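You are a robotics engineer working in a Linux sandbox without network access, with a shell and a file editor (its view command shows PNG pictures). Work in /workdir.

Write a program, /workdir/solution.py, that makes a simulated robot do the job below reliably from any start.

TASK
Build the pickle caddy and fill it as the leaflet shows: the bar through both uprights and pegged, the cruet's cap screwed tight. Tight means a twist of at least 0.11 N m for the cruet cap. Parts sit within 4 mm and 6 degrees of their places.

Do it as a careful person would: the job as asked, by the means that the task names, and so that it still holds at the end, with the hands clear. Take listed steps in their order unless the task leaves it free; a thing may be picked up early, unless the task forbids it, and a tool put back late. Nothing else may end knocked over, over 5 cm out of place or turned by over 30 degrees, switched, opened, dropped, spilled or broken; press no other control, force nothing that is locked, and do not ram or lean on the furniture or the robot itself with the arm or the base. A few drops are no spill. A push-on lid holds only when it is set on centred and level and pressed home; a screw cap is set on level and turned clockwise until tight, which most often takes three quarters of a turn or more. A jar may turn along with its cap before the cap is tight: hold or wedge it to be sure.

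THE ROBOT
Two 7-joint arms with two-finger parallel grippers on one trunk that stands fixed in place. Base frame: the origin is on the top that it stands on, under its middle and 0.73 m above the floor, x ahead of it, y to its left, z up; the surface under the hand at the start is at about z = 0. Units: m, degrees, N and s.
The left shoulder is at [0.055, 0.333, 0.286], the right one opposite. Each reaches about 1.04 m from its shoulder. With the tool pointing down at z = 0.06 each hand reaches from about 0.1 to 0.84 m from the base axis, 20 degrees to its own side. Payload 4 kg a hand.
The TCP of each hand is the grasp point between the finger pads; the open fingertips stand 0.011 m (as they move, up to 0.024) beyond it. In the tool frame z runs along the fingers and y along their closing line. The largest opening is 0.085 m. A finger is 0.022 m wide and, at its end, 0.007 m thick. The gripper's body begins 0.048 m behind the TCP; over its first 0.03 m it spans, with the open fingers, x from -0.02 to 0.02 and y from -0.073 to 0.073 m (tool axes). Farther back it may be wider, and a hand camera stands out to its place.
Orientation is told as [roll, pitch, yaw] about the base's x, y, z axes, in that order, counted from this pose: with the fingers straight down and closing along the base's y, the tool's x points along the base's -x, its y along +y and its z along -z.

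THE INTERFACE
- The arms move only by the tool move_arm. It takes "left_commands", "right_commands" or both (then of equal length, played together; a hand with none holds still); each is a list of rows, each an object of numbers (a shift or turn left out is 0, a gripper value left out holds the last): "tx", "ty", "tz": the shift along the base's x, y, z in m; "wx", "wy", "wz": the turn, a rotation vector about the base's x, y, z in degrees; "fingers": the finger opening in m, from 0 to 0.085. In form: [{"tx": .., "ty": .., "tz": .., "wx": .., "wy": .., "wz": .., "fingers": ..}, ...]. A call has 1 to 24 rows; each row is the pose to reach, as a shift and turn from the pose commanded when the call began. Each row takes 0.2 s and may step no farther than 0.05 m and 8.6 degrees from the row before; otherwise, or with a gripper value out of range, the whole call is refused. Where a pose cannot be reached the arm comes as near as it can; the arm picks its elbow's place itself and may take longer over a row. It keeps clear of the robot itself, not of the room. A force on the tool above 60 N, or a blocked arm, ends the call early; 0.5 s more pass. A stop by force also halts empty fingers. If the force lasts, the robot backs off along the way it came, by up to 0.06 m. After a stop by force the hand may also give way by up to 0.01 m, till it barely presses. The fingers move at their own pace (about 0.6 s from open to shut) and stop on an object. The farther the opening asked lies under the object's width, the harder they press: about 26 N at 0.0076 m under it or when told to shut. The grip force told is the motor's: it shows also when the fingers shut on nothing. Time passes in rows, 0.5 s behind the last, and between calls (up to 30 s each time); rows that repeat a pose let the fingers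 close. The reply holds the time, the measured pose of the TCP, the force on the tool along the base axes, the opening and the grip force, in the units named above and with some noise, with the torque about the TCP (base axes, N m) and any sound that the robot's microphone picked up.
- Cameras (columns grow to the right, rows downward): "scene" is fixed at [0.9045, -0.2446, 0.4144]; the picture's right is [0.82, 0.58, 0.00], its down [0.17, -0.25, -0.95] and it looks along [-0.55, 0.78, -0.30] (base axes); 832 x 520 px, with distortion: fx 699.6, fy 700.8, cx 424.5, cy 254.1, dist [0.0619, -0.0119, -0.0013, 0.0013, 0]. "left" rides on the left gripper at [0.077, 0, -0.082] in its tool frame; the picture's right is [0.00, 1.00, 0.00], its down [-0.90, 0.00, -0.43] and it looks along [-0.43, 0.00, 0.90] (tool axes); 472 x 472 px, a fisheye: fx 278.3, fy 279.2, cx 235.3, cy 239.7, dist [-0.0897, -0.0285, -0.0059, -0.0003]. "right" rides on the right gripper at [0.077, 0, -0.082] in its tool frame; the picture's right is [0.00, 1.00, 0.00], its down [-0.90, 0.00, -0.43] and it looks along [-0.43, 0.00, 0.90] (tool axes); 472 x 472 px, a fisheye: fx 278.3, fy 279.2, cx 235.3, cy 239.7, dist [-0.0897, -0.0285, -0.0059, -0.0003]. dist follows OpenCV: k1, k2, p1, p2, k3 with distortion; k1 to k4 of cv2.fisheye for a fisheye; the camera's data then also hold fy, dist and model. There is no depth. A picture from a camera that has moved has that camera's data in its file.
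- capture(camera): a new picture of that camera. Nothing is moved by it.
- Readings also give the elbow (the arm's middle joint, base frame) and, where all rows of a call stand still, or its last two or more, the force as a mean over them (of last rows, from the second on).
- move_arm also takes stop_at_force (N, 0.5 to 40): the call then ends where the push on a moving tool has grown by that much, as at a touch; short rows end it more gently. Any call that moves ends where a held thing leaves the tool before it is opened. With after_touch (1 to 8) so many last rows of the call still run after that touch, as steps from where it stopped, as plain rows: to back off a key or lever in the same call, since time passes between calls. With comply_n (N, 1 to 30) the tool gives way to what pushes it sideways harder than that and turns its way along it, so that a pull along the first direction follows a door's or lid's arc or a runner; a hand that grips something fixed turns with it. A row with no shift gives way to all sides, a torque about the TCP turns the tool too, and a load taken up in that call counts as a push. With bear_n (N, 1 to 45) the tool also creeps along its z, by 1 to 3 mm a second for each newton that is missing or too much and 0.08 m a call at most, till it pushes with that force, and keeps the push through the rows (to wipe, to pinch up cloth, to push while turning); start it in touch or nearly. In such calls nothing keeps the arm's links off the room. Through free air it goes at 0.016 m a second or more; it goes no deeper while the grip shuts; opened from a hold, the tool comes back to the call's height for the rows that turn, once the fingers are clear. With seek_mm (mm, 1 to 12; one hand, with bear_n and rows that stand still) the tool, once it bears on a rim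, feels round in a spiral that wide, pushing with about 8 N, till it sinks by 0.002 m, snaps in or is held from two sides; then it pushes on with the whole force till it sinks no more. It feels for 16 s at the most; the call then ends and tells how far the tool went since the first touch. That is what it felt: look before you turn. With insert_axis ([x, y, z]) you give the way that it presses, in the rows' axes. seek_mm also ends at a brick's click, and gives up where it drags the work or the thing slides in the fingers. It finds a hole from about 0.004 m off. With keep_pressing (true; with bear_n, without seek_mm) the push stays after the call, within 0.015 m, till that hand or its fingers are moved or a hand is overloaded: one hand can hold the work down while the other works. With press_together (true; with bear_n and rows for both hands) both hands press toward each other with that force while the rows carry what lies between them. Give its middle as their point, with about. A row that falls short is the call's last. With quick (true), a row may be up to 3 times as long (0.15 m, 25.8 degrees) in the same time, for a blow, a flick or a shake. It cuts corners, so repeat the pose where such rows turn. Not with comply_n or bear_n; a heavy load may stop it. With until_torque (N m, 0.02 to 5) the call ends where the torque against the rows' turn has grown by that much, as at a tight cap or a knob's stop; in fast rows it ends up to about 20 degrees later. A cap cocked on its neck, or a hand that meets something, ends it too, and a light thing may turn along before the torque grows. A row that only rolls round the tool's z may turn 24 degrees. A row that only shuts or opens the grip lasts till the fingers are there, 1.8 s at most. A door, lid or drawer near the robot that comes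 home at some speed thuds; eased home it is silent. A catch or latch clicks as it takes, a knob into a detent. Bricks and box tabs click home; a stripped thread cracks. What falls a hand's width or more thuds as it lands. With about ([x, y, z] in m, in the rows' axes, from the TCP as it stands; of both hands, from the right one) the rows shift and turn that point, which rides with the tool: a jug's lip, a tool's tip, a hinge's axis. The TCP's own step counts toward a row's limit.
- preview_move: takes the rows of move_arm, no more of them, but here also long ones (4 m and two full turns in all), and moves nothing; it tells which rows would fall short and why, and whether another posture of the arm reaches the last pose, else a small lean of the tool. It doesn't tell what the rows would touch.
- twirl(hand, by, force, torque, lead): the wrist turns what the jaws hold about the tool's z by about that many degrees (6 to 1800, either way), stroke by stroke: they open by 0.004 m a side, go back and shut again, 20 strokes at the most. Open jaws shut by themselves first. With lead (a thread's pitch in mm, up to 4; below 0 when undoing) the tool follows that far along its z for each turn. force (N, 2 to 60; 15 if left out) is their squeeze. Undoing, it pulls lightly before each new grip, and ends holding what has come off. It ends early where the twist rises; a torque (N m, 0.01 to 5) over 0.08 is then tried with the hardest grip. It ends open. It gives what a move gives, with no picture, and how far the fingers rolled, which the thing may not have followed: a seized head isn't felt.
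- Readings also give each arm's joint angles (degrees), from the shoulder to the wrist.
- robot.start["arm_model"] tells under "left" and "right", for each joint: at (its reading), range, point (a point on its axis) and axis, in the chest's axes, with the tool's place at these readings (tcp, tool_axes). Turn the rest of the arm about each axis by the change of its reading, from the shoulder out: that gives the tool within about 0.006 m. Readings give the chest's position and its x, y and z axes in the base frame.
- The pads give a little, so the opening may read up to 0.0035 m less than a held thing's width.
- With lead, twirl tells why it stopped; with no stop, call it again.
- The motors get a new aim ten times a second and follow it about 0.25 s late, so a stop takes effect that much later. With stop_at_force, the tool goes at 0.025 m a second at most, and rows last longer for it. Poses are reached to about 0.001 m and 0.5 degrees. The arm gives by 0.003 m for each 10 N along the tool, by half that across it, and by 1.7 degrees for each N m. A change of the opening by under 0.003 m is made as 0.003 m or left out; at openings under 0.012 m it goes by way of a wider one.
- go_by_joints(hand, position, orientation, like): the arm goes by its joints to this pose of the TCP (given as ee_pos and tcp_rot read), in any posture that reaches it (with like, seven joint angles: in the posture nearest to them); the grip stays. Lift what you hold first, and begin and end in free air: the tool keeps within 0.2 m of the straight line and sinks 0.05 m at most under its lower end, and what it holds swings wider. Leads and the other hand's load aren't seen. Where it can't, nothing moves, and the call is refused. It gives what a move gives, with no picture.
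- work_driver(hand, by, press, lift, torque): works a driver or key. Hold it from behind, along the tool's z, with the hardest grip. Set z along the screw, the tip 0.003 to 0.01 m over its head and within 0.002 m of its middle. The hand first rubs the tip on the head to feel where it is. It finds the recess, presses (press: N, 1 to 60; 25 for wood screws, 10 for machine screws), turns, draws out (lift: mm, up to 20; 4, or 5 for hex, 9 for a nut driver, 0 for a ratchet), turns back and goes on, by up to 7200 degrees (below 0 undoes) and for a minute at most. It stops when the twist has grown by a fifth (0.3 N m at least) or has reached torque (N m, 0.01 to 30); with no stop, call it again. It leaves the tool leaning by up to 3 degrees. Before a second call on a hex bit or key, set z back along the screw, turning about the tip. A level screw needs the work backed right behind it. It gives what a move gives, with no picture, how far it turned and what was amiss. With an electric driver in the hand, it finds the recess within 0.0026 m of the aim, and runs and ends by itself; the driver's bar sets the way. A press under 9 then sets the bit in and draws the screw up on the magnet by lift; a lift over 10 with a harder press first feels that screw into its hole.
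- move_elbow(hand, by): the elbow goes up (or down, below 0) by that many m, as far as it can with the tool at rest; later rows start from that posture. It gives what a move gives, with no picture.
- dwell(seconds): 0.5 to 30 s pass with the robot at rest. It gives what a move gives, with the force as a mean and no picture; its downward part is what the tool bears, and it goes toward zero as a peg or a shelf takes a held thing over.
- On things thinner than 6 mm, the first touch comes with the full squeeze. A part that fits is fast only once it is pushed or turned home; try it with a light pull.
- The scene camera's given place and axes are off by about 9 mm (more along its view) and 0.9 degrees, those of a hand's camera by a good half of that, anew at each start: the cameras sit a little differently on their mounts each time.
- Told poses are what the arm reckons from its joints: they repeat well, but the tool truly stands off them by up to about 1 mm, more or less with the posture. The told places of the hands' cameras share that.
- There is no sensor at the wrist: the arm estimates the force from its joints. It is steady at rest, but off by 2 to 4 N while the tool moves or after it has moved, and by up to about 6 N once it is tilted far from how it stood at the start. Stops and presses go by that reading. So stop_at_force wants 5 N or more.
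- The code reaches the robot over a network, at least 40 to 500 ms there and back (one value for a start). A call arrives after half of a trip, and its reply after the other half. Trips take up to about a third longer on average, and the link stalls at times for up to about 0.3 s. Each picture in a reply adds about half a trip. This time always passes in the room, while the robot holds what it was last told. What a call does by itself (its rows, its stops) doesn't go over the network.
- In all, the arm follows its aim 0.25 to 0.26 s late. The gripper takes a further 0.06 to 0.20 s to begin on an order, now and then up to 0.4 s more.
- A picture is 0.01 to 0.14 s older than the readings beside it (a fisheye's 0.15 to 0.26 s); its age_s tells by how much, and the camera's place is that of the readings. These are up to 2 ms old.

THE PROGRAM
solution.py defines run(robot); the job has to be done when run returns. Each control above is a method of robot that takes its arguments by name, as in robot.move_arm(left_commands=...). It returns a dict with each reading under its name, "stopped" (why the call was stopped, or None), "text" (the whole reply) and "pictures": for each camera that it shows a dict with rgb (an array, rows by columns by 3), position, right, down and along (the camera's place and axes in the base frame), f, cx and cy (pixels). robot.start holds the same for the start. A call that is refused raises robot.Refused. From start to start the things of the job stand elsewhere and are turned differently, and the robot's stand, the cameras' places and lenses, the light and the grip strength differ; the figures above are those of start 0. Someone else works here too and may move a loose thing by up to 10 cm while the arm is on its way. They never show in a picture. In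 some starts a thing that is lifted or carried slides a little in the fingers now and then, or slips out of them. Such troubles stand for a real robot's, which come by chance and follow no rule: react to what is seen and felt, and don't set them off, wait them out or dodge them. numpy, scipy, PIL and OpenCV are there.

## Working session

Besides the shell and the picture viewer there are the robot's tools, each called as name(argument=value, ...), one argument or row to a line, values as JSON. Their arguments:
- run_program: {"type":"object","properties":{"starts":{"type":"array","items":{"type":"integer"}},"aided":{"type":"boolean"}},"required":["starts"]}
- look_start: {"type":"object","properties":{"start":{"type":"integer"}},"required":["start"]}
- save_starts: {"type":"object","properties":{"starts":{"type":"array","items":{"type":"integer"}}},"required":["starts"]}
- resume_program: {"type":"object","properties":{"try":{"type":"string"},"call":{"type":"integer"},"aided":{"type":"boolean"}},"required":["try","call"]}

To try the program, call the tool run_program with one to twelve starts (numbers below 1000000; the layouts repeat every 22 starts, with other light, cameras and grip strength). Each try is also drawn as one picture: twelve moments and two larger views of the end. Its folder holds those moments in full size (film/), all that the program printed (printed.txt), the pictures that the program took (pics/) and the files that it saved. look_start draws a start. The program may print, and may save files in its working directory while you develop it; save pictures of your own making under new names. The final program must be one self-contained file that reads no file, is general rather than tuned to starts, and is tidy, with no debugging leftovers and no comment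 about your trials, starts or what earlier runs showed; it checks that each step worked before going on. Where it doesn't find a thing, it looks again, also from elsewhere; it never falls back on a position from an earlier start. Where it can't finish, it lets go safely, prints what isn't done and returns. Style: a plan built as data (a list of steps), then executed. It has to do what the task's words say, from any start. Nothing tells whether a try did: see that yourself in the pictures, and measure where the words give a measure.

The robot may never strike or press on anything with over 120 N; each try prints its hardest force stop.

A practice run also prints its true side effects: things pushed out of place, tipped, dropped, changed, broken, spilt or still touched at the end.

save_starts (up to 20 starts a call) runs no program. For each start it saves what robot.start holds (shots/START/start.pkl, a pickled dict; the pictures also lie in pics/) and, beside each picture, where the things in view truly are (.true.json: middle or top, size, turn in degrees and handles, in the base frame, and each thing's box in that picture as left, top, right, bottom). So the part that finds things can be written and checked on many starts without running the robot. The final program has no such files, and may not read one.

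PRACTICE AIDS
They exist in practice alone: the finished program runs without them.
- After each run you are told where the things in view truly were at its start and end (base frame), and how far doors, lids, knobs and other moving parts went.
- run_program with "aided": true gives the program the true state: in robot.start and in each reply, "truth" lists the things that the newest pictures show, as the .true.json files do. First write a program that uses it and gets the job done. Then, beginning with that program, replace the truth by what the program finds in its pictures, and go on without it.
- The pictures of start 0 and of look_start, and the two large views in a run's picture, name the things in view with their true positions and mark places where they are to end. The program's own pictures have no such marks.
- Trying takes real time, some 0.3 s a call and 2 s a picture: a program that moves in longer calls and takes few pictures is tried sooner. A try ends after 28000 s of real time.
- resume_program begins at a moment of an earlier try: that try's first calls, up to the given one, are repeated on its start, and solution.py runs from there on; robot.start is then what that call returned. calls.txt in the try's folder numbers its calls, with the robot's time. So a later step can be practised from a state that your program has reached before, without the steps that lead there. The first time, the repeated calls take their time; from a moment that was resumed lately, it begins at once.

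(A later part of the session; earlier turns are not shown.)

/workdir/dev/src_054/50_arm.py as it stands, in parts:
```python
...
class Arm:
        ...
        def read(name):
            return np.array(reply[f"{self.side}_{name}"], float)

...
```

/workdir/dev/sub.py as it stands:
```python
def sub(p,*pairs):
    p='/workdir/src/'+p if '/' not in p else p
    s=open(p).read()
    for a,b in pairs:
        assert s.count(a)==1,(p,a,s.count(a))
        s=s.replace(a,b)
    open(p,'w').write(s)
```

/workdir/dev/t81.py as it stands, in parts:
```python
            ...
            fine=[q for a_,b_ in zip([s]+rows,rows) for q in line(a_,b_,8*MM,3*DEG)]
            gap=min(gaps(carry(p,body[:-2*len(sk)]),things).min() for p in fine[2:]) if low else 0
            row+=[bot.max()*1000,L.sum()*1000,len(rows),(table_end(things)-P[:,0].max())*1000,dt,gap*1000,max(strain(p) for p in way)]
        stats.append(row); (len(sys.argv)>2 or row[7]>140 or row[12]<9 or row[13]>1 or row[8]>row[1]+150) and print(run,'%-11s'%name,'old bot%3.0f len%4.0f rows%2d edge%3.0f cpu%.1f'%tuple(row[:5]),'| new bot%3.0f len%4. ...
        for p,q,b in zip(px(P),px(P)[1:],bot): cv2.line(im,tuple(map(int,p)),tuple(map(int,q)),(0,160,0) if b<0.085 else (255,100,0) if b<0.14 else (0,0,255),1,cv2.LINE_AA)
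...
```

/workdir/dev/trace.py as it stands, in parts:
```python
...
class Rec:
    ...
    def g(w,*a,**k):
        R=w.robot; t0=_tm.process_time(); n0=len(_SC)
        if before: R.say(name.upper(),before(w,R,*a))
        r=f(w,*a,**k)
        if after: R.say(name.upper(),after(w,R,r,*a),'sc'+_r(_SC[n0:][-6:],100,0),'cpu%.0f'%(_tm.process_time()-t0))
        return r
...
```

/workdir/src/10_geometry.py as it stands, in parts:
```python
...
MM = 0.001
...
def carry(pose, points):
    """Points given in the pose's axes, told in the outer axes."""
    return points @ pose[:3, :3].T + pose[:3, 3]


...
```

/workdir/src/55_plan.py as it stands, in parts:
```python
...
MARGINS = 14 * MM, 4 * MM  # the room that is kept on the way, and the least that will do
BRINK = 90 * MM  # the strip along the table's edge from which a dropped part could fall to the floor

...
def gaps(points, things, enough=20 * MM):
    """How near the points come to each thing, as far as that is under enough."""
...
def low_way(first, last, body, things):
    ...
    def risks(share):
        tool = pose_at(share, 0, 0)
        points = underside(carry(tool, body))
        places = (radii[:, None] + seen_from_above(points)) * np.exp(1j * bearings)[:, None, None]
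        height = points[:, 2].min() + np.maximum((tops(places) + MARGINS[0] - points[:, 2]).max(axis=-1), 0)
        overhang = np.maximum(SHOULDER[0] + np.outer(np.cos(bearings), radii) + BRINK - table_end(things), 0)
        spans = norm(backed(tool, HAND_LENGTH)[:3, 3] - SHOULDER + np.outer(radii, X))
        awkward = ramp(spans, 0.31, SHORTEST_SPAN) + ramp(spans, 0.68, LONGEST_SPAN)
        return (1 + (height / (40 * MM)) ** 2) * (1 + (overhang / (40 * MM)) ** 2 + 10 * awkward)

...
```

View /workdir/dev/o.png

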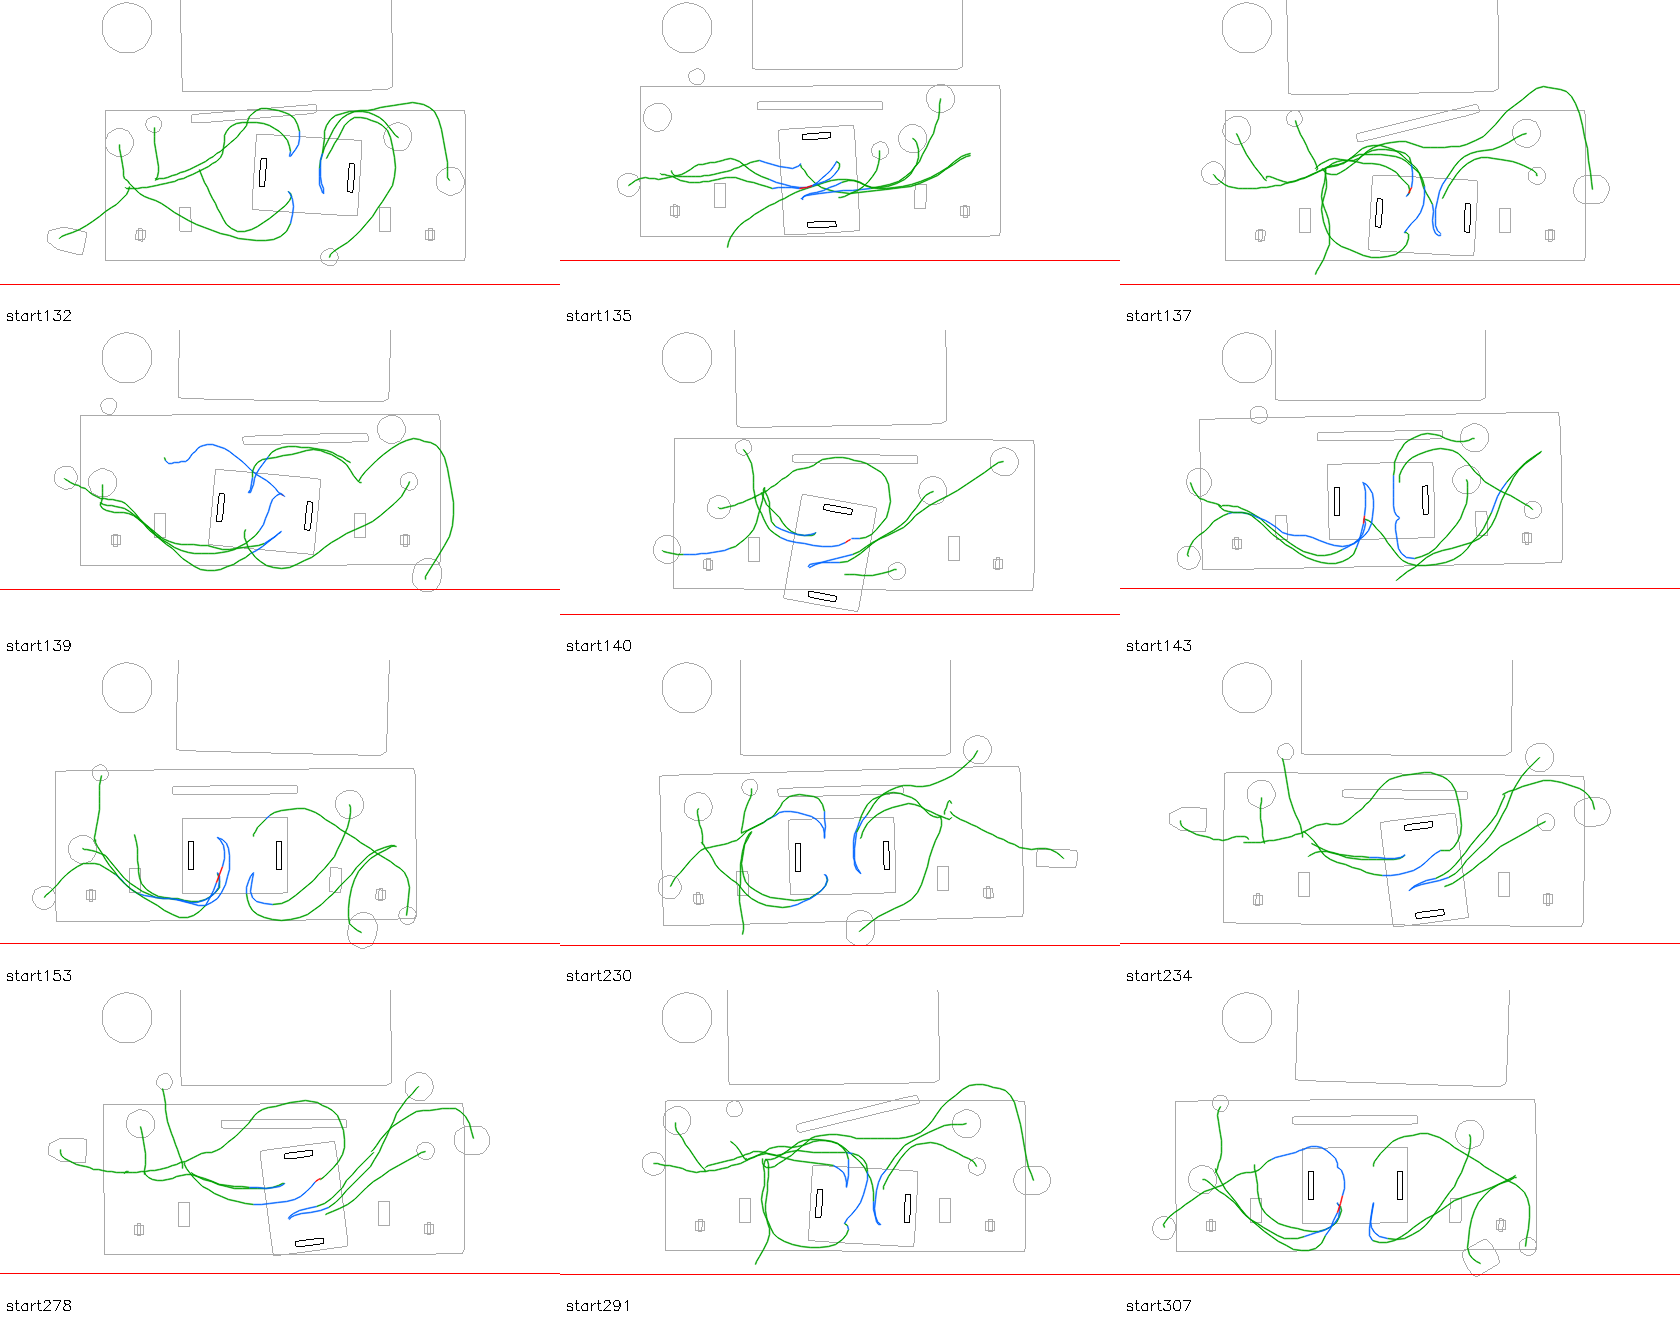

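```bash
cd /workdir/dev && python3 - <<'E'
from sub import sub
sub('55_plan.py',("BRINK = 90 * MM","BRINK = 110 * MM"),("(overhang / (40 * MM))","(overhang / (35 * MM))"))
sub('/workdir/dev/t81.py',("""            gap=min(gaps(carry(p,body[:-2*len(sk)]),things).min() for p in fine[2:]) if low else 0
""","""            gs=[gaps(carry(p,body[:-2*len(sk)]),things).min() for p in fine[2:]]; gap=min(gs); wh=fine[2+int(np.argmin(gs))]
            if gap<0.009: print('   ',run,name,'low' if low else 'old','gap %.1f at'%(gap*1000),((wh[:3,3]-g[:3,3])*1000).round(),'from goal; start gap %.1f goal gap %.1f'%(gs[0]*1000,gs[-1]*1000))
"""),("row[7]>140 or row[12]<9 or","row[7]>150 or row[10]<60<row[3] or"))
E
cd .. && ./build.sh dev/trace.py; export OMP_NUM_THREADS=1 OPENBLAS_NUM_THREADS=1; time python3 -c "
import numpy as np,sys; np.set_printoptions(suppress=True,linewidth=200); sys.argv=['','054']; exec(open('dev/t81.py').read())"
```

```text
    start132 blue crock old gap 7.6 at [0. 0. 0.] from goal; start gap 20.0 goal gap 7.6
    start132 blue crock low gap 7.6 at [0. 0. 0.] from goal; start gap 20.0 goal gap 7.6
    start132 cruet old gap 7.4 at [0. 0. 0.] from goal; start gap 20.0 goal gap 7.4
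    start132 cruet low gap 7.4 at [0. 0. 0.] from goal; start gap 20.0 goal gap 7.4
start132 shaker      old bot134 len 312 rows13 edge 55 cpu0.3 | new bot 79 len 538 rows25 edge 55 cpu0.4 gap20 strain0.0
start139 white crock old bot212 len 524 rows27 edge169 cpu0.4 | new bot148 len 462 rows32 edge188 cpu0.6 gap12 strain1.4
start139 blue crock  old bot108 len 339 rows14 edge 20 cpu0.3 | new bot 77 len 540 rows25 edge 20 cpu0.5 gap19 strain0.5
start139 cap         old bot163 len 474 rows20 edge 91 cpu0.1 | new bot134 len 508 rows22 edge 38 cpu0.4 gap16 strain0.1
    start140 cruet old gap 6.5 at [0. 0. 0.] from goal; start gap 20.0 goal gap 6.5
    start140 cruet low gap 6.5 at [0. 0. 0.] from goal; start gap 20.0 goal gap 6.5
start140 cruet       old bot136 len 397 rows17 edge150 cpu0.3 | new bot107 len 632 rows27 edge153 cpu0.5 gap7 strain0.0
start140 cap         old bot175 len 329 rows16 edge152 cpu0.2 | new bot157 len 351 rows18 edge138 cpu0.5 gap17 strain0.0
    start143 cruet old gap 8.4 at [0. 0. 0.] from goal; start gap 20.0 goal gap 8.4
    start143 cruet low gap 8.4 at [0. 0. 0.] from goal; start gap 20.0 goal gap 8.4
start143 cap         old bot215 len 472 rows18 edge151 cpu0.2 | new bot158 len 555 rows25 edge 51 cpu0.4 gap20 strain0.1
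    start153 cruet old gap 4.4 at [0. 0. 0.] from goal; start gap 20.0 goal gap 4.4
    start153 cruet low gap 4.4 at [0. 0. 0.] from goal; start gap 20.0 goal gap 4.4
start278 cap         old bot142 len 356 rows14 edge179 cpu0.2 | new bot162 len 438 rows21 edge140 cpu0.5 gap19 strain0.0
    start291 cruet old gap 3.1 at [0. 0. 0.] from goal; start gap 20.0 goal gap 3.1
    start291 cruet low gap 3.1 at [0. 0. 0.] from goal; start gap 20.0 goal gap 3.1
    start307 cruet old gap 6.8 at [0. 0. 0.] from goal; start gap 20.0 goal gap 6.8
    start307 cruet low gap 6.8 at [0. 0. 0.] from goal; start gap 20.0 goal gap 6.8
120 [[ 56.   80.3   6.   17.9   0.    3.1   0.   56.   80.7   6.   17.9   0.1   3.1   0. ]
 [ 57.5 153.1   8.   58.2   0.1  12.2   0.   57.2 152.8  10.   56.6   0.1  12.1   0. ]
 [142.8 439.4  17.  141.9   0.3  18.6   0.  105.5 374.5  19.  142.8   0.4  19.4   0. ]
 [213.  599.9  23.1 208.7   0.4  20.    0.3 134.1 568.2  27.  209.9   0.6  20.    0.3]
 [216.5 902.4  32.  261.5   1.   20.    1.4 162.4 815.8  38.  270.2   1.1  20.    1.4]]
real	1m50.220s
user	1m46.463s
sys	0m0.658s
```

run_program(
  starts=[407,139,411,409,400,132,137,143,153,230,140,278],
  aided=true,
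)

```text
start 407: the program ran to its end; ended at 1051 s after 716 calls; force stops 0; side effects: none; picture: runs/061_start407/film.png
truly, at the start (base frame, m): caddy base middle [0.341, 0.6, 0.024], turned 91.0 degrees; white pickle crock middle [0.491, 0.632, 0.033], turned 32.0 degrees; blue pickle crock middle [0.298, 0.772, 0.038], turned -29.0 degrees; soy cruet middle [0.455, 0.216, 0.037], turned -67.0 degrees; chilli shaker middle [0.358, 0.904, 0.052], turned -159.0 degrees; caddy upright middle [0.395, 0.401, 0.085], turned 91.0 degrees; locking peg middle [0.427, 0.312, 0.038], turned 91.0 degrees; caddy upright middle [0.386, 0.801, 0.085], turned 91.0 degrees; locking peg middle [0.414, 0.892, 0.038], turned 91.0 degrees; carrying bar middle [0.211, 0.598, 0.02], turned 91.0 degrees; white crock lid middle [0.303, 0.233, 0.023], turned -4.0 degrees; blue crock lid middle [0.215, 0.787, 0.025], turned 173.0 degrees; cruet cap middle [0.164, 0.355, 0.021], turned 170.0 degrees; pickle caddy leaflet middle [0.045, 0.6, 0.133], turned 90.0 degrees; folded yellow t-shirt middle [0.335, -0.445, 0.031], turned 91.0 degrees; folded yellow t-shirt middle [0.325, -0.449, 0.01], turned 89.0 degrees
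truly, at the end (base frame, m): caddy base middle [0.342, 0.6, 0.024], turned 91.0 degrees; white pickle crock middle [0.378, 0.565, 0.044], turned 52.0 degrees; blue pickle crock middle [0.377, 0.637, 0.044], turned -38.0 degrees; soy cruet middle [0.305, 0.563, 0.055], turned 54.0 degrees; chilli shaker middle [0.305, 0.636, 0.058], turned -163.0 degrees; caddy upright middle [0.344, 0.511, 0.091], turned 92.0 degrees; locking peg middle [0.345, 0.503, 0.154], turned 92.0 degrees; caddy upright middle [0.34, 0.688, 0.091], turned 91.0 degrees; locking peg middle [0.338, 0.7, 0.154], turned 91.0 degrees; carrying bar middle [0.342, 0.601, 0.142], turned 92.0 degrees; white crock lid middle [0.378, 0.565, 0.077], turned 78.0 degrees; blue crock lid middle [0.376, 0.637, 0.077], turned 169.0 degrees; cruet cap middle [0.305, 0.563, 0.094], turned 71.0 degrees; black board middle [0.321, 0.6, 0.015], turned 91.0 degrees; teal t-shirt middle [0.278, -0.14, 0.022], its own corners (two of the hem, then the upper outer ends) [[0.329, -0.117, 0.003], [0.274, -0.146, 0.002], [0.246, -0.078, 0.001], [0.322, -0.255, 0.002]], the middle of its top edge [0.233, -0.175, 0.002], 22% lying open; folded yellow t-shirt middle [0.335, -0.445, 0.031], turned 91.0 degrees
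blue crock: the blue crock slipped out of the fingers
cap: the hand was held up on its way to the cap
cap: the hand was held up on its way to the cap
the caddy is built and filled

start 139: the program ran to its end; ended at 1023 s after 617 calls; force stops 0; side effects: none; picture: runs/061_start139/film.png
truly, at the start (base frame, m): caddy base middle [0.363, 0.609, 0.024], turned -95.0 degrees; white pickle crock middle [0.253, 0.405, 0.038], turned -65.0 degrees; blue pickle crock middle [0.492, 0.935, 0.033], turned -23.0 degrees; soy cruet middle [0.294, 0.21, 0.037], turned -93.0 degrees; chilli shaker middle [0.302, 0.898, 0.052], turned 142.0 degrees; caddy upright middle [0.39, 0.4, 0.085], turned 90.0 degrees; locking peg middle [0.42, 0.31, 0.038], turned 90.0 degrees; caddy upright middle [0.39, 0.8, 0.085], turned 90.0 degrees; locking peg middle [0.42, 0.89, 0.038], turned 90.0 degrees; carrying bar middle [0.218, 0.691, 0.02], turned -89.0 degrees; white crock lid middle [0.305, 0.284, 0.025], turned -93.0 degrees; blue crock lid middle [0.198, 0.863, 0.025], turned -175.0 degrees; cruet cap middle [0.151, 0.297, 0.014], turned -119.0 degrees; pickle caddy leaflet middle [0.046, 0.649, 0.133], turned 89.0 degrees; black board middle [0.32, 0.6, 0.015], turned 90.0 degrees; teal t-shirt middle [0.278, -0.14, 0.022], its own corners (two of the hem, then the upper outer ends) [[0.329, -0.117, 0.003], [0.274, -0.146, 0.002], [0.246, -0.078, 0.001], [0.322, -0.255, 0.002]], the middle of its top edge [0.233, -0.175, 0.002], 22% lying open
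truly, at the end (base frame, m): caddy base middle [0.367, 0.617, 0.024], turned -95.0 degrees; white pickle crock middle [0.334, 0.655, 0.044], turned 68.0 degrees; blue pickle crock middle [0.328, 0.584, 0.044], turned 4.0 degrees; soy cruet middle [0.406, 0.649, 0.055], turned 156.0 degrees; chilli shaker middle [0.399, 0.578, 0.058], turned 105.0 degrees; caddy upright middle [0.359, 0.528, 0.091], turned 85.0 degrees; locking peg middle [0.358, 0.519, 0.154], turned 85.0 degrees; caddy upright middle [0.374, 0.705, 0.091], turned 85.0 degrees; locking peg middle [0.375, 0.715, 0.154], turned 85.0 degrees; carrying bar middle [0.367, 0.617, 0.142], turned -95.0 degrees; white crock lid middle [0.334, 0.655, 0.077], turned -80.0 degrees; blue crock lid middle [0.328, 0.584, 0.077], turned 160.0 degrees; cruet cap middle [0.406, 0.649, 0.094], turned 152.0 degrees; black board middle [0.32, 0.6, 0.015], turned 90.0 degrees; teal t-shirt middle [0.278, -0.14, 0.022], its own corners (two of the hem, then the upper outer ends) [[0.329, -0.117, 0.003], [0.274, -0.146, 0.002], [0.246, -0.078, 0.001], [0.322, -0.255, 0.002]], the middle of its top edge [0.233, -0.175, 0.002], 22% lying open; folded yellow t-shirt middle [0.335, -0.445, 0.031], turned 91.0 degrees
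white lid: the fingers did not close on the white lid as they should
the caddy is built and filled

start 411: the program ran to its end; ended at 1161 s after 691 calls; force stops 0; side effects: none; picture: runs/061_start411/film.png
truly, at the start (base frame, m): caddy base middle [0.39, 0.65, 0.024], turned 90.0 degrees; white pickle crock middle [0.367, 0.423, 0.038], turned 12.0 degrees; blue pickle crock middle [0.541, 0.632, 0.033], turned -60.0 degrees; soy cruet middle [0.392, 0.228, 0.023], turned -177.0 degrees; chilli shaker middle [0.349, 0.834, 0.052], turned 118.0 degrees; caddy upright middle [0.44, 0.45, 0.085], turned 90.0 degrees; locking peg middle [0.47, 0.36, 0.038], turned 90.0 degrees; caddy upright middle [0.44, 0.85, 0.085], turned 90.0 degrees; locking peg middle [0.47, 0.94, 0.038], turned 90.0 degrees; carrying bar middle [0.242, 0.671, 0.02], turned 93.0 degrees; white crock lid middle [0.489, 0.268, 0.019], turned 11.0 degrees; blue crock lid middle [0.244, 0.97, 0.025], turned -38.0 degrees; cruet cap middle [0.206, 0.353, 0.02], turned 71.0 degrees; pickle caddy leaflet middle [0.102, 0.646, 0.133], turned 90.0 degrees; teal t-shirt middle [0.328, -0.09, 0.022], its own corners (two of the hem, then the upper outer ends) [[0.379, -0.067, 0.003], [0.324, -0.096, 0.002], [0.296, -0.028, 0.001], [0.372, -0.205, 0.002]], the middle of its top edge [0.283, -0.125, 0.002], 22% lying open; black board middle [0.37, 0.65, 0.015], turned 90.0 degrees
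truly, at the end (base frame, m): caddy base middle [0.39, 0.651, 0.024], turned 90.0 degrees; white pickle crock middle [0.424, 0.616, 0.044], turned 46.0 degrees; blue pickle crock middle [0.425, 0.688, 0.044], turned -23.0 degrees; soy cruet middle [0.353, 0.615, 0.055], turned -3.0 degrees; chilli shaker middle [0.354, 0.688, 0.058], turned 105.0 degrees; caddy upright middle [0.389, 0.562, 0.091], turned 90.0 degrees; locking peg middle [0.388, 0.554, 0.154], turned 90.0 degrees; caddy upright middle [0.39, 0.74, 0.091], turned 90.0 degrees; locking peg middle [0.39, 0.751, 0.154], turned 90.0 degrees; carrying bar middle [0.39, 0.652, 0.142], turned 89.0 degrees; white crock lid middle [0.424, 0.615, 0.077], turned 56.0 degrees; blue crock lid middle [0.425, 0.688, 0.077], turned -60.0 degrees; cruet cap middle [0.353, 0.615, 0.094], turned -21.0 degrees; black board middle [0.37, 0.65, 0.015], turned 90.0 degrees; teal t-shirt middle [0.328, -0.09, 0.022], its own corners (two of the hem, then the upper outer ends) [[0.379, -0.067, 0.003], [0.324, -0.096, 0.002], [0.296, -0.028, 0.001], [0.372, -0.205, 0.002]], the middle of its top edge [0.283, -0.125, 0.002], 22% lying open; folded yellow t-shirt middle [0.385, -0.395, 0.031], turned 91.0 degrees
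the caddy is built and filled

start 409: the program ran to its end; ended at 827 s after 565 calls; force stops 0; side effects: none; picture: runs/061_start409/film.png
truly, at the start (base frame, m): caddy base middle [0.405, 0.593, 0.024], turned -75.0 degrees; white pickle crock middle [0.469, 0.256, 0.038], turned 148.0 degrees; blue pickle crock middle [0.335, 0.935, 0.038], turned 64.0 degrees; soy cruet middle [0.248, 0.32, 0.049], turned -123.0 degrees; chilli shaker middle [0.456, 0.762, 0.052], turned -112.0 degrees; caddy upright middle [0.39, 0.4, 0.085], turned 90.0 degrees; locking peg middle [0.42, 0.31, 0.038], turned 90.0 degrees; caddy upright middle [0.39, 0.8, 0.085], turned 90.0 degrees; locking peg middle [0.42, 0.89, 0.038], turned 90.0 degrees; carrying bar middle [0.21, 0.6, 0.02], turned 90.0 degrees; white crock lid middle [0.301, 0.223, 0.02], turned -168.0 degrees; blue crock lid middle [0.136, 0.86, 0.013], turned 10.0 degrees; cruet cap middle [0.172, 0.646, 0.026], turned -93.0 degrees; folded yellow t-shirt middle [0.335, -0.445, 0.031], turned 91.0 degrees; folded yellow t-shirt middle [0.325, -0.449, 0.01], turned 89.0 degrees; black board middle [0.32, 0.6, 0.015], turned 90.0 degrees
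truly, at the end (base frame, m): caddy base middle [0.406, 0.594, 0.024], turned -75.0 degrees; white pickle crock middle [0.364, 0.62, 0.044], turned -122.0 degrees; blue pickle crock middle [0.382, 0.551, 0.044], turned 13.0 degrees; soy cruet middle [0.431, 0.639, 0.055], turned 121.0 degrees; chilli shaker middle [0.45, 0.569, 0.058], turned -122.0 degrees; caddy upright middle [0.429, 0.509, 0.091], turned 105.0 degrees; locking peg middle [0.432, 0.5, 0.154], turned 105.0 degrees; caddy upright middle [0.384, 0.68, 0.091], turned 105.0 degrees; locking peg middle [0.38, 0.691, 0.154], turned 105.0 degrees; carrying bar middle [0.406, 0.596, 0.142], turned 105.0 degrees; white crock lid middle [0.363, 0.62, 0.077], turned -85.0 degrees; blue crock lid middle [0.382, 0.551, 0.077], turned -45.0 degrees; cruet cap middle [0.431, 0.639, 0.094], turned 117.0 degrees; black board middle [0.32, 0.6, 0.015], turned 90.0 degrees; teal t-shirt middle [0.278, -0.14, 0.022], its own corners (two of the hem, then the upper outer ends) [[0.329, -0.117, 0.003], [0.274, -0.146, 0.002], [0.246, -0.078, 0.001], [0.322, -0.255, 0.002]], the middle of its top edge [0.233, -0.175, 0.002], 22% lying open; folded yellow t-shirt middle [0.335, -0.445, 0.031], turned 91.0 degrees
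the caddy is built and filled

start 400: the program ran to its end; ended at 1232 s after 667 calls; force stops 0; side effects: none; picture: runs/061_start400/film.png
truly, at the start (base frame, m): caddy base middle [0.466, 0.584, 0.024], turned 99.0 degrees; white pickle crock middle [0.325, 0.465, 0.038], turned 90.0 degrees; blue pickle crock middle [0.31, 0.873, 0.038], turned 101.0 degrees; soy cruet middle [0.352, 0.265, 0.037], turned 88.0 degrees; chilli shaker middle [0.304, 0.942, 0.052], turned 21.0 degrees; caddy upright middle [0.44, 0.45, 0.085], turned 90.0 degrees; locking peg middle [0.47, 0.36, 0.038], turned 90.0 degrees; caddy upright middle [0.44, 0.85, 0.085], turned 90.0 degrees; locking peg middle [0.47, 0.94, 0.038], turned 90.0 degrees; carrying bar middle [0.26, 0.65, 0.02], turned 90.0 degrees; white crock lid middle [0.311, 0.341, 0.025], turned 8.0 degrees; blue crock lid middle [0.196, 0.964, 0.019], turned -42.0 degrees; cruet cap middle [0.205, 0.335, 0.02], turned 98.0 degrees; black board middle [0.37, 0.65, 0.015], turned 90.0 degrees; teal t-shirt middle [0.328, -0.09, 0.022], its own corners (two of the hem, then the upper outer ends) [[0.379, -0.067, 0.003], [0.324, -0.096, 0.002], [0.296, -0.028, 0.001], [0.372, -0.205, 0.002]], the middle of its top edge [0.283, -0.125, 0.002], 22% lying open; pickle caddy leaflet middle [0.104, 0.661, 0.133], turned 91.0 degrees
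truly, at the end (base frame, m): caddy base middle [0.465, 0.584, 0.024], turned 98.0 degrees; white pickle crock middle [0.505, 0.554, 0.044], turned 77.0 degrees; blue pickle crock middle [0.494, 0.625, 0.044], turned 87.0 degrees; soy cruet middle [0.435, 0.542, 0.055], turned -168.0 degrees; chilli shaker middle [0.425, 0.615, 0.058], turned -31.0 degrees; caddy upright middle [0.478, 0.496, 0.091], turned 99.0 degrees; locking peg middle [0.48, 0.488, 0.154], turned 99.0 degrees; caddy upright middle [0.452, 0.671, 0.091], turned 98.0 degrees; locking peg middle [0.45, 0.682, 0.154], turned 99.0 degrees; carrying bar middle [0.465, 0.584, 0.142], turned 99.0 degrees; white crock lid middle [0.504, 0.554, 0.077], turned 10.0 degrees; blue crock lid middle [0.494, 0.624, 0.077], turned -54.0 degrees; cruet cap middle [0.435, 0.542, 0.094], turned -10.0 degrees; black board middle [0.37, 0.65, 0.015], turned 90.0 degrees; teal t-shirt middle [0.328, -0.09, 0.022], its own corners (two of the hem, then the upper outer ends) [[0.379, -0.067, 0.003], [0.324, -0.096, 0.002], [0.296, -0.028, 0.001], [0.372, -0.205, 0.002]], the middle of its top edge [0.283, -0.125, 0.002], 22% lying open; folded yellow t-shirt middle [0.385, -0.395, 0.031], turned 91.0 degrees
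white lid: the fingers did not close on the white lid as they should
blue lid: the blue lid slipped out of the fingers
the caddy is built and filled

start 132: the program ran to its end; ended at 1134 s after 661 calls; force stops 0; side effects: none; picture: runs/061_start132/film.png
truly, at the start (base frame, m): caddy base middle [0.35, 0.693, 0.024], turned 86.0 degrees; white pickle crock middle [0.337, 0.479, 0.038], turned -10.0 degrees; blue pickle crock middle [0.362, 0.98, 0.038], turned 179.0 degrees; soy cruet middle [0.479, 0.212, 0.023], turned -10.0 degrees; chilli shaker middle [0.514, 0.738, 0.052], turned 63.0 degrees; caddy upright middle [0.44, 0.45, 0.085], turned 90.0 degrees; locking peg middle [0.47, 0.36, 0.038], turned 90.0 degrees; caddy upright middle [0.44, 0.85, 0.085], turned 90.0 degrees; locking peg middle [0.47, 0.94, 0.038], turned 90.0 degrees; carrying bar middle [0.228, 0.587, 0.02], turned 95.0 degrees; white crock lid middle [0.285, 0.317, 0.025], turned 106.0 degrees; blue crock lid middle [0.274, 0.875, 0.025], turned 107.0 degrees; cruet cap middle [0.249, 0.386, 0.026], turned 42.0 degrees; pickle caddy leaflet middle [0.089, 0.653, 0.133], turned 91.0 degrees; black board middle [0.37, 0.65, 0.015], turned 90.0 degrees; teal t-shirt middle [0.328, -0.09, 0.022], its own corners (two of the hem, then the upper outer ends) [[0.379, -0.067, 0.003], [0.324, -0.096, 0.002], [0.296, -0.028, 0.001], [0.372, -0.205, 0.002]], the middle of its top edge [0.283, -0.125, 0.002], 22% lying open
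truly, at the end (base frame, m): caddy base middle [0.349, 0.694, 0.024], turned 86.0 degrees; white pickle crock middle [0.382, 0.656, 0.044], turned 20.0 degrees; blue pickle crock middle [0.387, 0.729, 0.044], turned 154.0 degrees; soy cruet middle [0.31, 0.66, 0.055], turned 172.0 degrees; chilli shaker middle [0.317, 0.734, 0.058], turned 96.0 degrees; caddy upright middle [0.343, 0.606, 0.091], turned 86.0 degrees; locking peg middle [0.342, 0.597, 0.154], turned 86.0 degrees; caddy upright middle [0.356, 0.783, 0.091], turned 86.0 degrees; locking peg middle [0.356, 0.794, 0.154], turned 87.0 degrees; carrying bar middle [0.349, 0.696, 0.142], turned 86.0 degrees; white crock lid middle [0.382, 0.656, 0.077], turned 164.0 degrees; blue crock lid middle [0.386, 0.728, 0.077], turned 109.0 degrees; cruet cap middle [0.31, 0.66, 0.094], turned -113.0 degrees; black board middle [0.37, 0.65, 0.015], turned 90.0 degrees; teal t-shirt middle [0.328, -0.09, 0.022], its own corners (two of the hem, then the upper outer ends) [[0.379, -0.067, 0.003], [0.324, -0.096, 0.002], [0.296, -0.028, 0.001], [0.372, -0.205, 0.002]], the middle of its top edge [0.283, -0.125, 0.002], 22% lying open; folded yellow t-shirt middle [0.385, -0.395, 0.031], turned 91.0 degrees
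shaker: the shaker slipped out of the fingers
the caddy is built and filled

start 137: the program ran to its end; ended at 1330 s after 711 calls; force stops 0; side effects: none; picture: runs/061_start137/film.png
truly, at the start (base frame, m): caddy base middle [0.43, 0.686, 0.024], turned 87.0 degrees; white pickle crock middle [0.541, 0.471, 0.033], turned -96.0 degrees; blue pickle crock middle [0.379, 1.023, 0.034], turned 104.0 degrees; soy cruet middle [0.346, 0.266, 0.037], turned -144.0 degrees; chilli shaker middle [0.351, 0.913, 0.052], turned -130.0 degrees; caddy upright middle [0.44, 0.45, 0.085], turned 90.0 degrees; locking peg middle [0.47, 0.36, 0.038], turned 90.0 degrees; caddy upright middle [0.44, 0.85, 0.085], turned 90.0 degrees; locking peg middle [0.47, 0.94, 0.038], turned 90.0 degrees; carrying bar middle [0.246, 0.674, 0.02], turned 104.0 degrees; white crock lid middle [0.26, 0.313, 0.025], turned -88.0 degrees; blue crock lid middle [0.266, 0.892, 0.025], turned -61.0 degrees; cruet cap middle [0.236, 0.428, 0.026], turned -158.0 degrees; pickle caddy leaflet middle [0.091, 0.626, 0.133], turned 91.0 degrees; teal t-shirt middle [0.328, -0.09, 0.022], its own corners (two of the hem, then the upper outer ends) [[0.379, -0.067, 0.003], [0.324, -0.096, 0.002], [0.296, -0.028, 0.001], [0.372, -0.205, 0.002]], the middle of its top edge [0.283, -0.125, 0.002], 22% lying open; black board middle [0.37, 0.65, 0.015], turned 90.0 degrees
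truly, at the end (base frame, m): caddy base middle [0.429, 0.687, 0.024], turned 86.0 degrees; white pickle crock middle [0.461, 0.649, 0.044], turned -52.0 degrees; blue pickle crock middle [0.466, 0.722, 0.044], turned 137.0 degrees; soy cruet middle [0.39, 0.652, 0.055], turned 31.0 degrees; chilli shaker middle [0.395, 0.725, 0.058], turned -150.0 degrees; caddy upright middle [0.424, 0.598, 0.091], turned 86.0 degrees; locking peg middle [0.423, 0.59, 0.154], turned 86.0 degrees; caddy upright middle [0.435, 0.774, 0.091], turned 86.0 degrees; locking peg middle [0.435, 0.787, 0.154], turned 87.0 degrees; carrying bar middle [0.429, 0.689, 0.142], turned 86.0 degrees; white crock lid middle [0.461, 0.649, 0.077], turned -37.0 degrees; blue crock lid middle [0.467, 0.722, 0.077], turned -97.0 degrees; cruet cap middle [0.39, 0.652, 0.094], turned -24.0 degrees; black board middle [0.37, 0.65, 0.015], turned 90.0 degrees; teal t-shirt middle [0.328, -0.09, 0.022], its own corners (two of the hem, then the upper outer ends) [[0.379, -0.067, 0.003], [0.324, -0.096, 0.002], [0.296, -0.028, 0.001], [0.372, -0.205, 0.002]], the middle of its top edge [0.283, -0.125, 0.002], 22% lying open; folded yellow t-shirt middle [0.385, -0.395, 0.031], turned 91.0 degrees
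blue lid: the blue lid is no longer where it was
the caddy is built and filled

start 143: the program ran to its end; ended at 1057 s after 625 calls; force stops 0; side effects: none; picture: runs/061_start143/film.png
truly, at the start (base frame, m): caddy base middle [0.341, 0.6, 0.024], turned 91.0 degrees; white pickle crock middle [0.491, 0.632, 0.033], turned 32.0 degrees; blue pickle crock middle [0.298, 0.772, 0.038], turned -29.0 degrees; soy cruet middle [0.455, 0.216, 0.037], turned -67.0 degrees; chilli shaker middle [0.358, 0.904, 0.052], turned -159.0 degrees; caddy upright middle [0.395, 0.401, 0.085], turned 91.0 degrees; locking peg middle [0.427, 0.312, 0.038], turned 91.0 degrees; caddy upright middle [0.386, 0.801, 0.085], turned 91.0 degrees; locking peg middle [0.414, 0.892, 0.038], turned 91.0 degrees; carrying bar middle [0.211, 0.598, 0.02], turned 91.0 degrees; white crock lid middle [0.303, 0.233, 0.023], turned -4.0 degrees; blue crock lid middle [0.215, 0.787, 0.025], turned 173.0 degrees; cruet cap middle [0.164, 0.355, 0.021], turned 170.0 degrees; pickle caddy leaflet middle [0.045, 0.6, 0.133], turned 90.0 degrees; folded yellow t-shirt middle [0.335, -0.445, 0.031], turned 91.0 degrees; folded yellow t-shirt middle [0.325, -0.449, 0.01], turned 89.0 degrees
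truly, at the end (base frame, m): caddy base middle [0.34, 0.602, 0.024], turned 91.0 degrees; white pickle crock middle [0.377, 0.567, 0.044], turned 63.0 degrees; blue pickle crock middle [0.375, 0.639, 0.044], turned -17.0 degrees; soy cruet middle [0.305, 0.565, 0.055], turned 68.0 degrees; chilli shaker middle [0.305, 0.638, 0.058], turned -165.0 degrees; caddy upright middle [0.342, 0.513, 0.091], turned 91.0 degrees; locking peg middle [0.342, 0.504, 0.154], turned 92.0 degrees; caddy upright middle [0.339, 0.69, 0.091], turned 91.0 degrees; locking peg middle [0.34, 0.701, 0.154], turned 91.0 degrees; carrying bar middle [0.341, 0.602, 0.142], turned 91.0 degrees; white crock lid middle [0.376, 0.568, 0.077], turned 90.0 degrees; blue crock lid middle [0.376, 0.639, 0.077], turned 175.0 degrees; cruet cap middle [0.305, 0.565, 0.094], turned -104.0 degrees; black board middle [0.321, 0.6, 0.015], turned 91.0 degrees; teal t-shirt middle [0.278, -0.14, 0.022], its own corners (two of the hem, then the upper outer ends) [[0.329, -0.117, 0.003], [0.274, -0.146, 0.002], [0.246, -0.078, 0.001], [0.322, -0.255, 0.002]], the middle of its top edge [0.233, -0.175, 0.002], 22% lying open; folded yellow t-shirt middle [0.335, -0.445, 0.031], turned 91.0 degrees
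the caddy is built and filled

start 153: the program ran to its end; ended at 890 s after 626 calls; force stops 0; side effects: none; picture: runs/061_start153/film.png
truly, at the start (base frame, m): caddy base middle [0.39, 0.55, 0.024], turned 90.0 degrees; white pickle crock middle [0.347, 0.347, 0.038], turned 28.0 degrees; blue pickle crock middle [0.541, 0.803, 0.033], turned 151.0 degrees; soy cruet middle [0.474, 0.167, 0.037], turned -154.0 degrees; chilli shaker middle [0.512, 0.894, 0.052], turned -69.0 degrees; caddy upright middle [0.44, 0.35, 0.085], turned 90.0 degrees; locking peg middle [0.47, 0.26, 0.038], turned 90.0 degrees; caddy upright middle [0.44, 0.75, 0.085], turned 90.0 degrees; locking peg middle [0.47, 0.84, 0.038], turned 90.0 degrees; carrying bar middle [0.26, 0.55, 0.02], turned 90.0 degrees; white crock lid middle [0.378, 0.244, 0.025], turned -59.0 degrees; blue crock lid middle [0.288, 0.779, 0.025], turned 32.0 degrees; cruet cap middle [0.225, 0.281, 0.026], turned -48.0 degrees; black board middle [0.37, 0.55, 0.015], turned 90.0 degrees; pickle caddy leaflet middle [0.091, 0.643, 0.133], turned 88.0 degrees; teal t-shirt middle [0.328, -0.19, 0.022], its own corners (two of the hem, then the upper outer ends) [[0.379, -0.167, 0.003], [0.324, -0.196, 0.002], [0.296, -0.128, 0.001], [0.372, -0.305, 0.002]], the middle of its top edge [0.283, -0.225, 0.002], 22% lying open
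truly, at the end (base frame, m): caddy base middle [0.39, 0.551, 0.024], turned 90.0 degrees; white pickle crock middle [0.425, 0.515, 0.044], turned 54.0 degrees; blue pickle crock middle [0.425, 0.588, 0.044], turned 171.0 degrees; soy cruet middle [0.352, 0.515, 0.055], turned 79.0 degrees; chilli shaker middle [0.354, 0.589, 0.058], turned -81.0 degrees; caddy upright middle [0.389, 0.463, 0.091], turned 90.0 degrees; locking peg middle [0.389, 0.454, 0.154], turned 90.0 degrees; caddy upright middle [0.39, 0.64, 0.091], turned 89.0 degrees; locking peg middle [0.391, 0.652, 0.154], turned 89.0 degrees; carrying bar middle [0.39, 0.553, 0.142], turned 90.0 degrees; white crock lid middle [0.425, 0.516, 0.077], turned -5.0 degrees; blue crock lid middle [0.424, 0.588, 0.077], turned 53.0 degrees; cruet cap middle [0.352, 0.515, 0.094], turned -144.0 degrees; black board middle [0.37, 0.55, 0.015], turned 90.0 degrees; teal t-shirt middle [0.328, -0.19, 0.022], its own corners (two of the hem, then the upper outer ends) [[0.379, -0.167, 0.003], [0.324, -0.196, 0.002], [0.296, -0.128, 0.001], [0.372, -0.305, 0.002]], the middle of its top edge [0.283, -0.225, 0.002], 22% lying open; pickle caddy leaflet middle [0.091, 0.643, 0.133], turned 88.0 degrees
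the caddy is built and filled

start 230: the program ran to its end; ended at 1279 s after 669 calls; force stops 0; side effects: none; picture: runs/061_start230/film.png
truly, at the start (base frame, m): caddy base middle [0.391, 0.643, 0.024], turned 91.0 degrees; white pickle crock middle [0.538, 0.443, 0.035], turned 120.0 degrees; blue pickle crock middle [0.535, 0.678, 0.034], turned 76.0 degrees; soy cruet middle [0.453, 0.298, 0.049], turned 4.0 degrees; chilli shaker middle [0.396, 1.072, 0.017], turned -1.0 degrees; caddy upright middle [0.446, 0.445, 0.085], turned 91.0 degrees; locking peg middle [0.478, 0.355, 0.038], turned 91.0 degrees; caddy upright middle [0.436, 0.844, 0.085], turned 91.0 degrees; locking peg middle [0.464, 0.935, 0.038], turned 91.0 degrees; carrying bar middle [0.261, 0.64, 0.02], turned 91.0 degrees; white crock lid middle [0.293, 0.356, 0.025], turned 91.0 degrees; blue crock lid middle [0.178, 0.914, 0.013], turned -39.0 degrees; cruet cap middle [0.253, 0.46, 0.026], turned 91.0 degrees; teal t-shirt middle [0.328, -0.09, 0.022], its own corners (two of the hem, then the upper outer ends) [[0.379, -0.067, 0.003], [0.324, -0.096, 0.002], [0.296, -0.028, 0.001], [0.372, -0.205, 0.002]], the middle of its top edge [0.283, -0.125, 0.002], 22% lying open; black board middle [0.371, 0.643, 0.015], turned 91.0 degrees; pickle caddy leaflet middle [0.095, 0.65, 0.133], turned 90.0 degrees
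truly, at the end (base frame, m): caddy base middle [0.391, 0.644, 0.024], turned 91.0 degrees; white pickle crock middle [0.428, 0.61, 0.044], turned 158.0 degrees; blue pickle crock middle [0.426, 0.682, 0.044], turned 92.0 degrees; soy cruet middle [0.355, 0.607, 0.055], turned -141.0 degrees; chilli shaker middle [0.355, 0.681, 0.058], turned 121.0 degrees; caddy upright middle [0.393, 0.556, 0.091], turned 91.0 degrees; locking peg middle [0.393, 0.545, 0.154], turned 91.0 degrees; caddy upright middle [0.39, 0.733, 0.091], turned 91.0 degrees; locking peg middle [0.39, 0.743, 0.154], turned 91.0 degrees; carrying bar middle [0.391, 0.644, 0.142], turned 91.0 degrees; white crock lid middle [0.427, 0.61, 0.077], turned 112.0 degrees; blue crock lid middle [0.426, 0.682, 0.077], turned -115.0 degrees; cruet cap middle [0.355, 0.607, 0.094], turned 12.0 degrees; black board middle [0.371, 0.643, 0.015], turned 91.0 degrees; teal t-shirt middle [0.328, -0.09, 0.022], its own corners (two of the hem, then the upper outer ends) [[0.379, -0.067, 0.003], [0.324, -0.096, 0.002], [0.296, -0.028, 0.001], [0.372, -0.205, 0.002]], the middle of its top edge [0.283, -0.125, 0.002], 22% lying open; folded yellow t-shirt middle [0.385, -0.395, 0.031], turned 91.0 degrees
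the caddy is built and filled

start 140: the program ran to its end; ended at 857 s after 614 calls; force stops 0; side effects: none; picture: runs/061_start140/film.png
truly, at the start (base frame, m): caddy base middle [0.445, 0.618, 0.024], turned -10.0 degrees; white pickle crock middle [0.323, 0.482, 0.038], turned 90.0 degrees; blue pickle crock middle [0.321, 0.826, 0.038], turned -56.0 degrees; soy cruet middle [0.354, 0.395, 0.049], turned 3.0 degrees; chilli shaker middle [0.478, 0.753, 0.052], turned -178.0 degrees; caddy upright middle [0.438, 0.467, 0.085], turned 90.0 degrees; locking peg middle [0.468, 0.377, 0.038], turned 90.0 degrees; caddy upright middle [0.436, 0.867, 0.085], turned 90.0 degrees; locking peg middle [0.466, 0.957, 0.038], turned 90.0 degrees; carrying bar middle [0.257, 0.667, 0.02], turned 90.0 degrees; white crock lid middle [0.439, 0.291, 0.02], turned 26.0 degrees; blue crock lid middle [0.262, 0.967, 0.025], turned -76.0 degrees; cruet cap middle [0.236, 0.445, 0.026], turned 40.0 degrees; pickle caddy leaflet middle [0.094, 0.634, 0.133], turned 92.0 degrees; teal t-shirt middle [0.328, -0.09, 0.022], its own corners (two of the hem, then the upper outer ends) [[0.379, -0.067, 0.003], [0.324, -0.096, 0.002], [0.296, -0.028, 0.001], [0.372, -0.205, 0.002]], the middle of its top edge [0.283, -0.125, 0.002], 22% lying open; black board middle [0.367, 0.667, 0.015], turned 90.0 degrees
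truly, at the end (base frame, m): caddy base middle [0.446, 0.62, 0.024], turned -10.0 degrees; white pickle crock middle [0.404, 0.592, 0.044], turned 84.0 degrees; blue pickle crock middle [0.475, 0.58, 0.044], turned -83.0 degrees; soy cruet middle [0.416, 0.662, 0.055], turned -93.0 degrees; chilli shaker middle [0.489, 0.649, 0.058], turned 148.0 degrees; caddy upright middle [0.533, 0.604, 0.091], turned -10.0 degrees; locking peg middle [0.544, 0.603, 0.154], turned 170.0 degrees; caddy upright middle [0.359, 0.636, 0.091], turned -10.0 degrees; locking peg middle [0.35, 0.637, 0.154], turned -10.0 degrees; carrying bar middle [0.447, 0.62, 0.142], turned 170.0 degrees; white crock lid middle [0.404, 0.592, 0.077], turned 70.0 degrees; blue crock lid middle [0.476, 0.58, 0.077], turned -111.0 degrees; cruet cap middle [0.416, 0.662, 0.094], turned -89.0 degrees; black board middle [0.367, 0.667, 0.015], turned 90.0 degrees; teal t-shirt middle [0.328, -0.09, 0.022], its own corners (two of the hem, then the upper outer ends) [[0.379, -0.067, 0.003], [0.324, -0.096, 0.002], [0.296, -0.028, 0.001], [0.372, -0.205, 0.002]], the middle of its top edge [0.283, -0.125, 0.002], 22% lying open; folded yellow t-shirt middle [0.385, -0.395, 0.031], turned 91.0 degrees
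blue crock: the blue crock is no longer where it was
the caddy is built and filled

start 278: the program ran to its end; ended at 1096 s after 653 calls; force stops 0; side effects: none; picture: runs/061_start278/film.png
truly, at the start (base frame, m): caddy base middle [0.417, 0.687, 0.024], turned 7.0 degrees; white pickle crock middle [0.363, 0.462, 0.038], turned 167.0 degrees; blue pickle crock middle [0.3, 1.023, 0.034], turned -39.0 degrees; soy cruet middle [0.319, 0.215, 0.023], turned -2.0 degrees; chilli shaker middle [0.321, 0.93, 0.052], turned 4.0 degrees; caddy upright middle [0.448, 0.447, 0.085], turned 90.0 degrees; locking peg middle [0.478, 0.357, 0.038], turned 90.0 degrees; caddy upright middle [0.447, 0.847, 0.085], turned 90.0 degrees; locking peg middle [0.477, 0.937, 0.038], turned 90.0 degrees; carrying bar middle [0.268, 0.647, 0.02], turned 90.0 degrees; white crock lid middle [0.267, 0.36, 0.025], turned -107.0 degrees; blue crock lid middle [0.193, 0.917, 0.013], turned -22.0 degrees; cruet cap middle [0.182, 0.408, 0.014], turned -82.0 degrees; pickle caddy leaflet middle [0.095, 0.65, 0.133], turned 90.0 degrees; teal t-shirt middle [0.328, -0.09, 0.022], its own corners (two of the hem, then the upper outer ends) [[0.379, -0.067, 0.003], [0.324, -0.096, 0.002], [0.296, -0.028, 0.001], [0.372, -0.205, 0.002]], the middle of its top edge [0.283, -0.125, 0.002], 22% lying open; black board middle [0.378, 0.647, 0.015], turned 90.0 degrees
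truly, at the end (base frame, m): caddy base middle [0.417, 0.689, 0.024], turned 7.0 degrees; white pickle crock middle [0.387, 0.65, 0.044], turned 173.0 degrees; blue pickle crock middle [0.458, 0.659, 0.044], turned -120.0 degrees; soy cruet middle [0.377, 0.72, 0.055], turned -173.0 degrees; chilli shaker middle [0.45, 0.729, 0.058], turned -51.0 degrees; caddy upright middle [0.33, 0.678, 0.091], turned 7.0 degrees; locking peg middle [0.319, 0.678, 0.154], turned -173.0 degrees; caddy upright middle [0.505, 0.7, 0.091], turned 7.0 degrees; locking peg middle [0.514, 0.7, 0.154], turned 8.0 degrees; carrying bar middle [0.416, 0.689, 0.142], turned -173.0 degrees; white crock lid middle [0.386, 0.65, 0.077], turned -88.0 degrees; blue crock lid middle [0.457, 0.659, 0.077], turned -54.0 degrees; cruet cap middle [0.377, 0.72, 0.094], turned 136.0 degrees; black board middle [0.378, 0.647, 0.015], turned 90.0 degrees; teal t-shirt middle [0.328, -0.09, 0.022], its own corners (two of the hem, then the upper outer ends) [[0.379, -0.067, 0.003], [0.324, -0.096, 0.002], [0.296, -0.028, 0.001], [0.372, -0.205, 0.002]], the middle of its top edge [0.283, -0.125, 0.002], 22% lying open; folded yellow t-shirt middle [0.385, -0.395, 0.031], turned 91.0 degrees
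the caddy is built and filled
```

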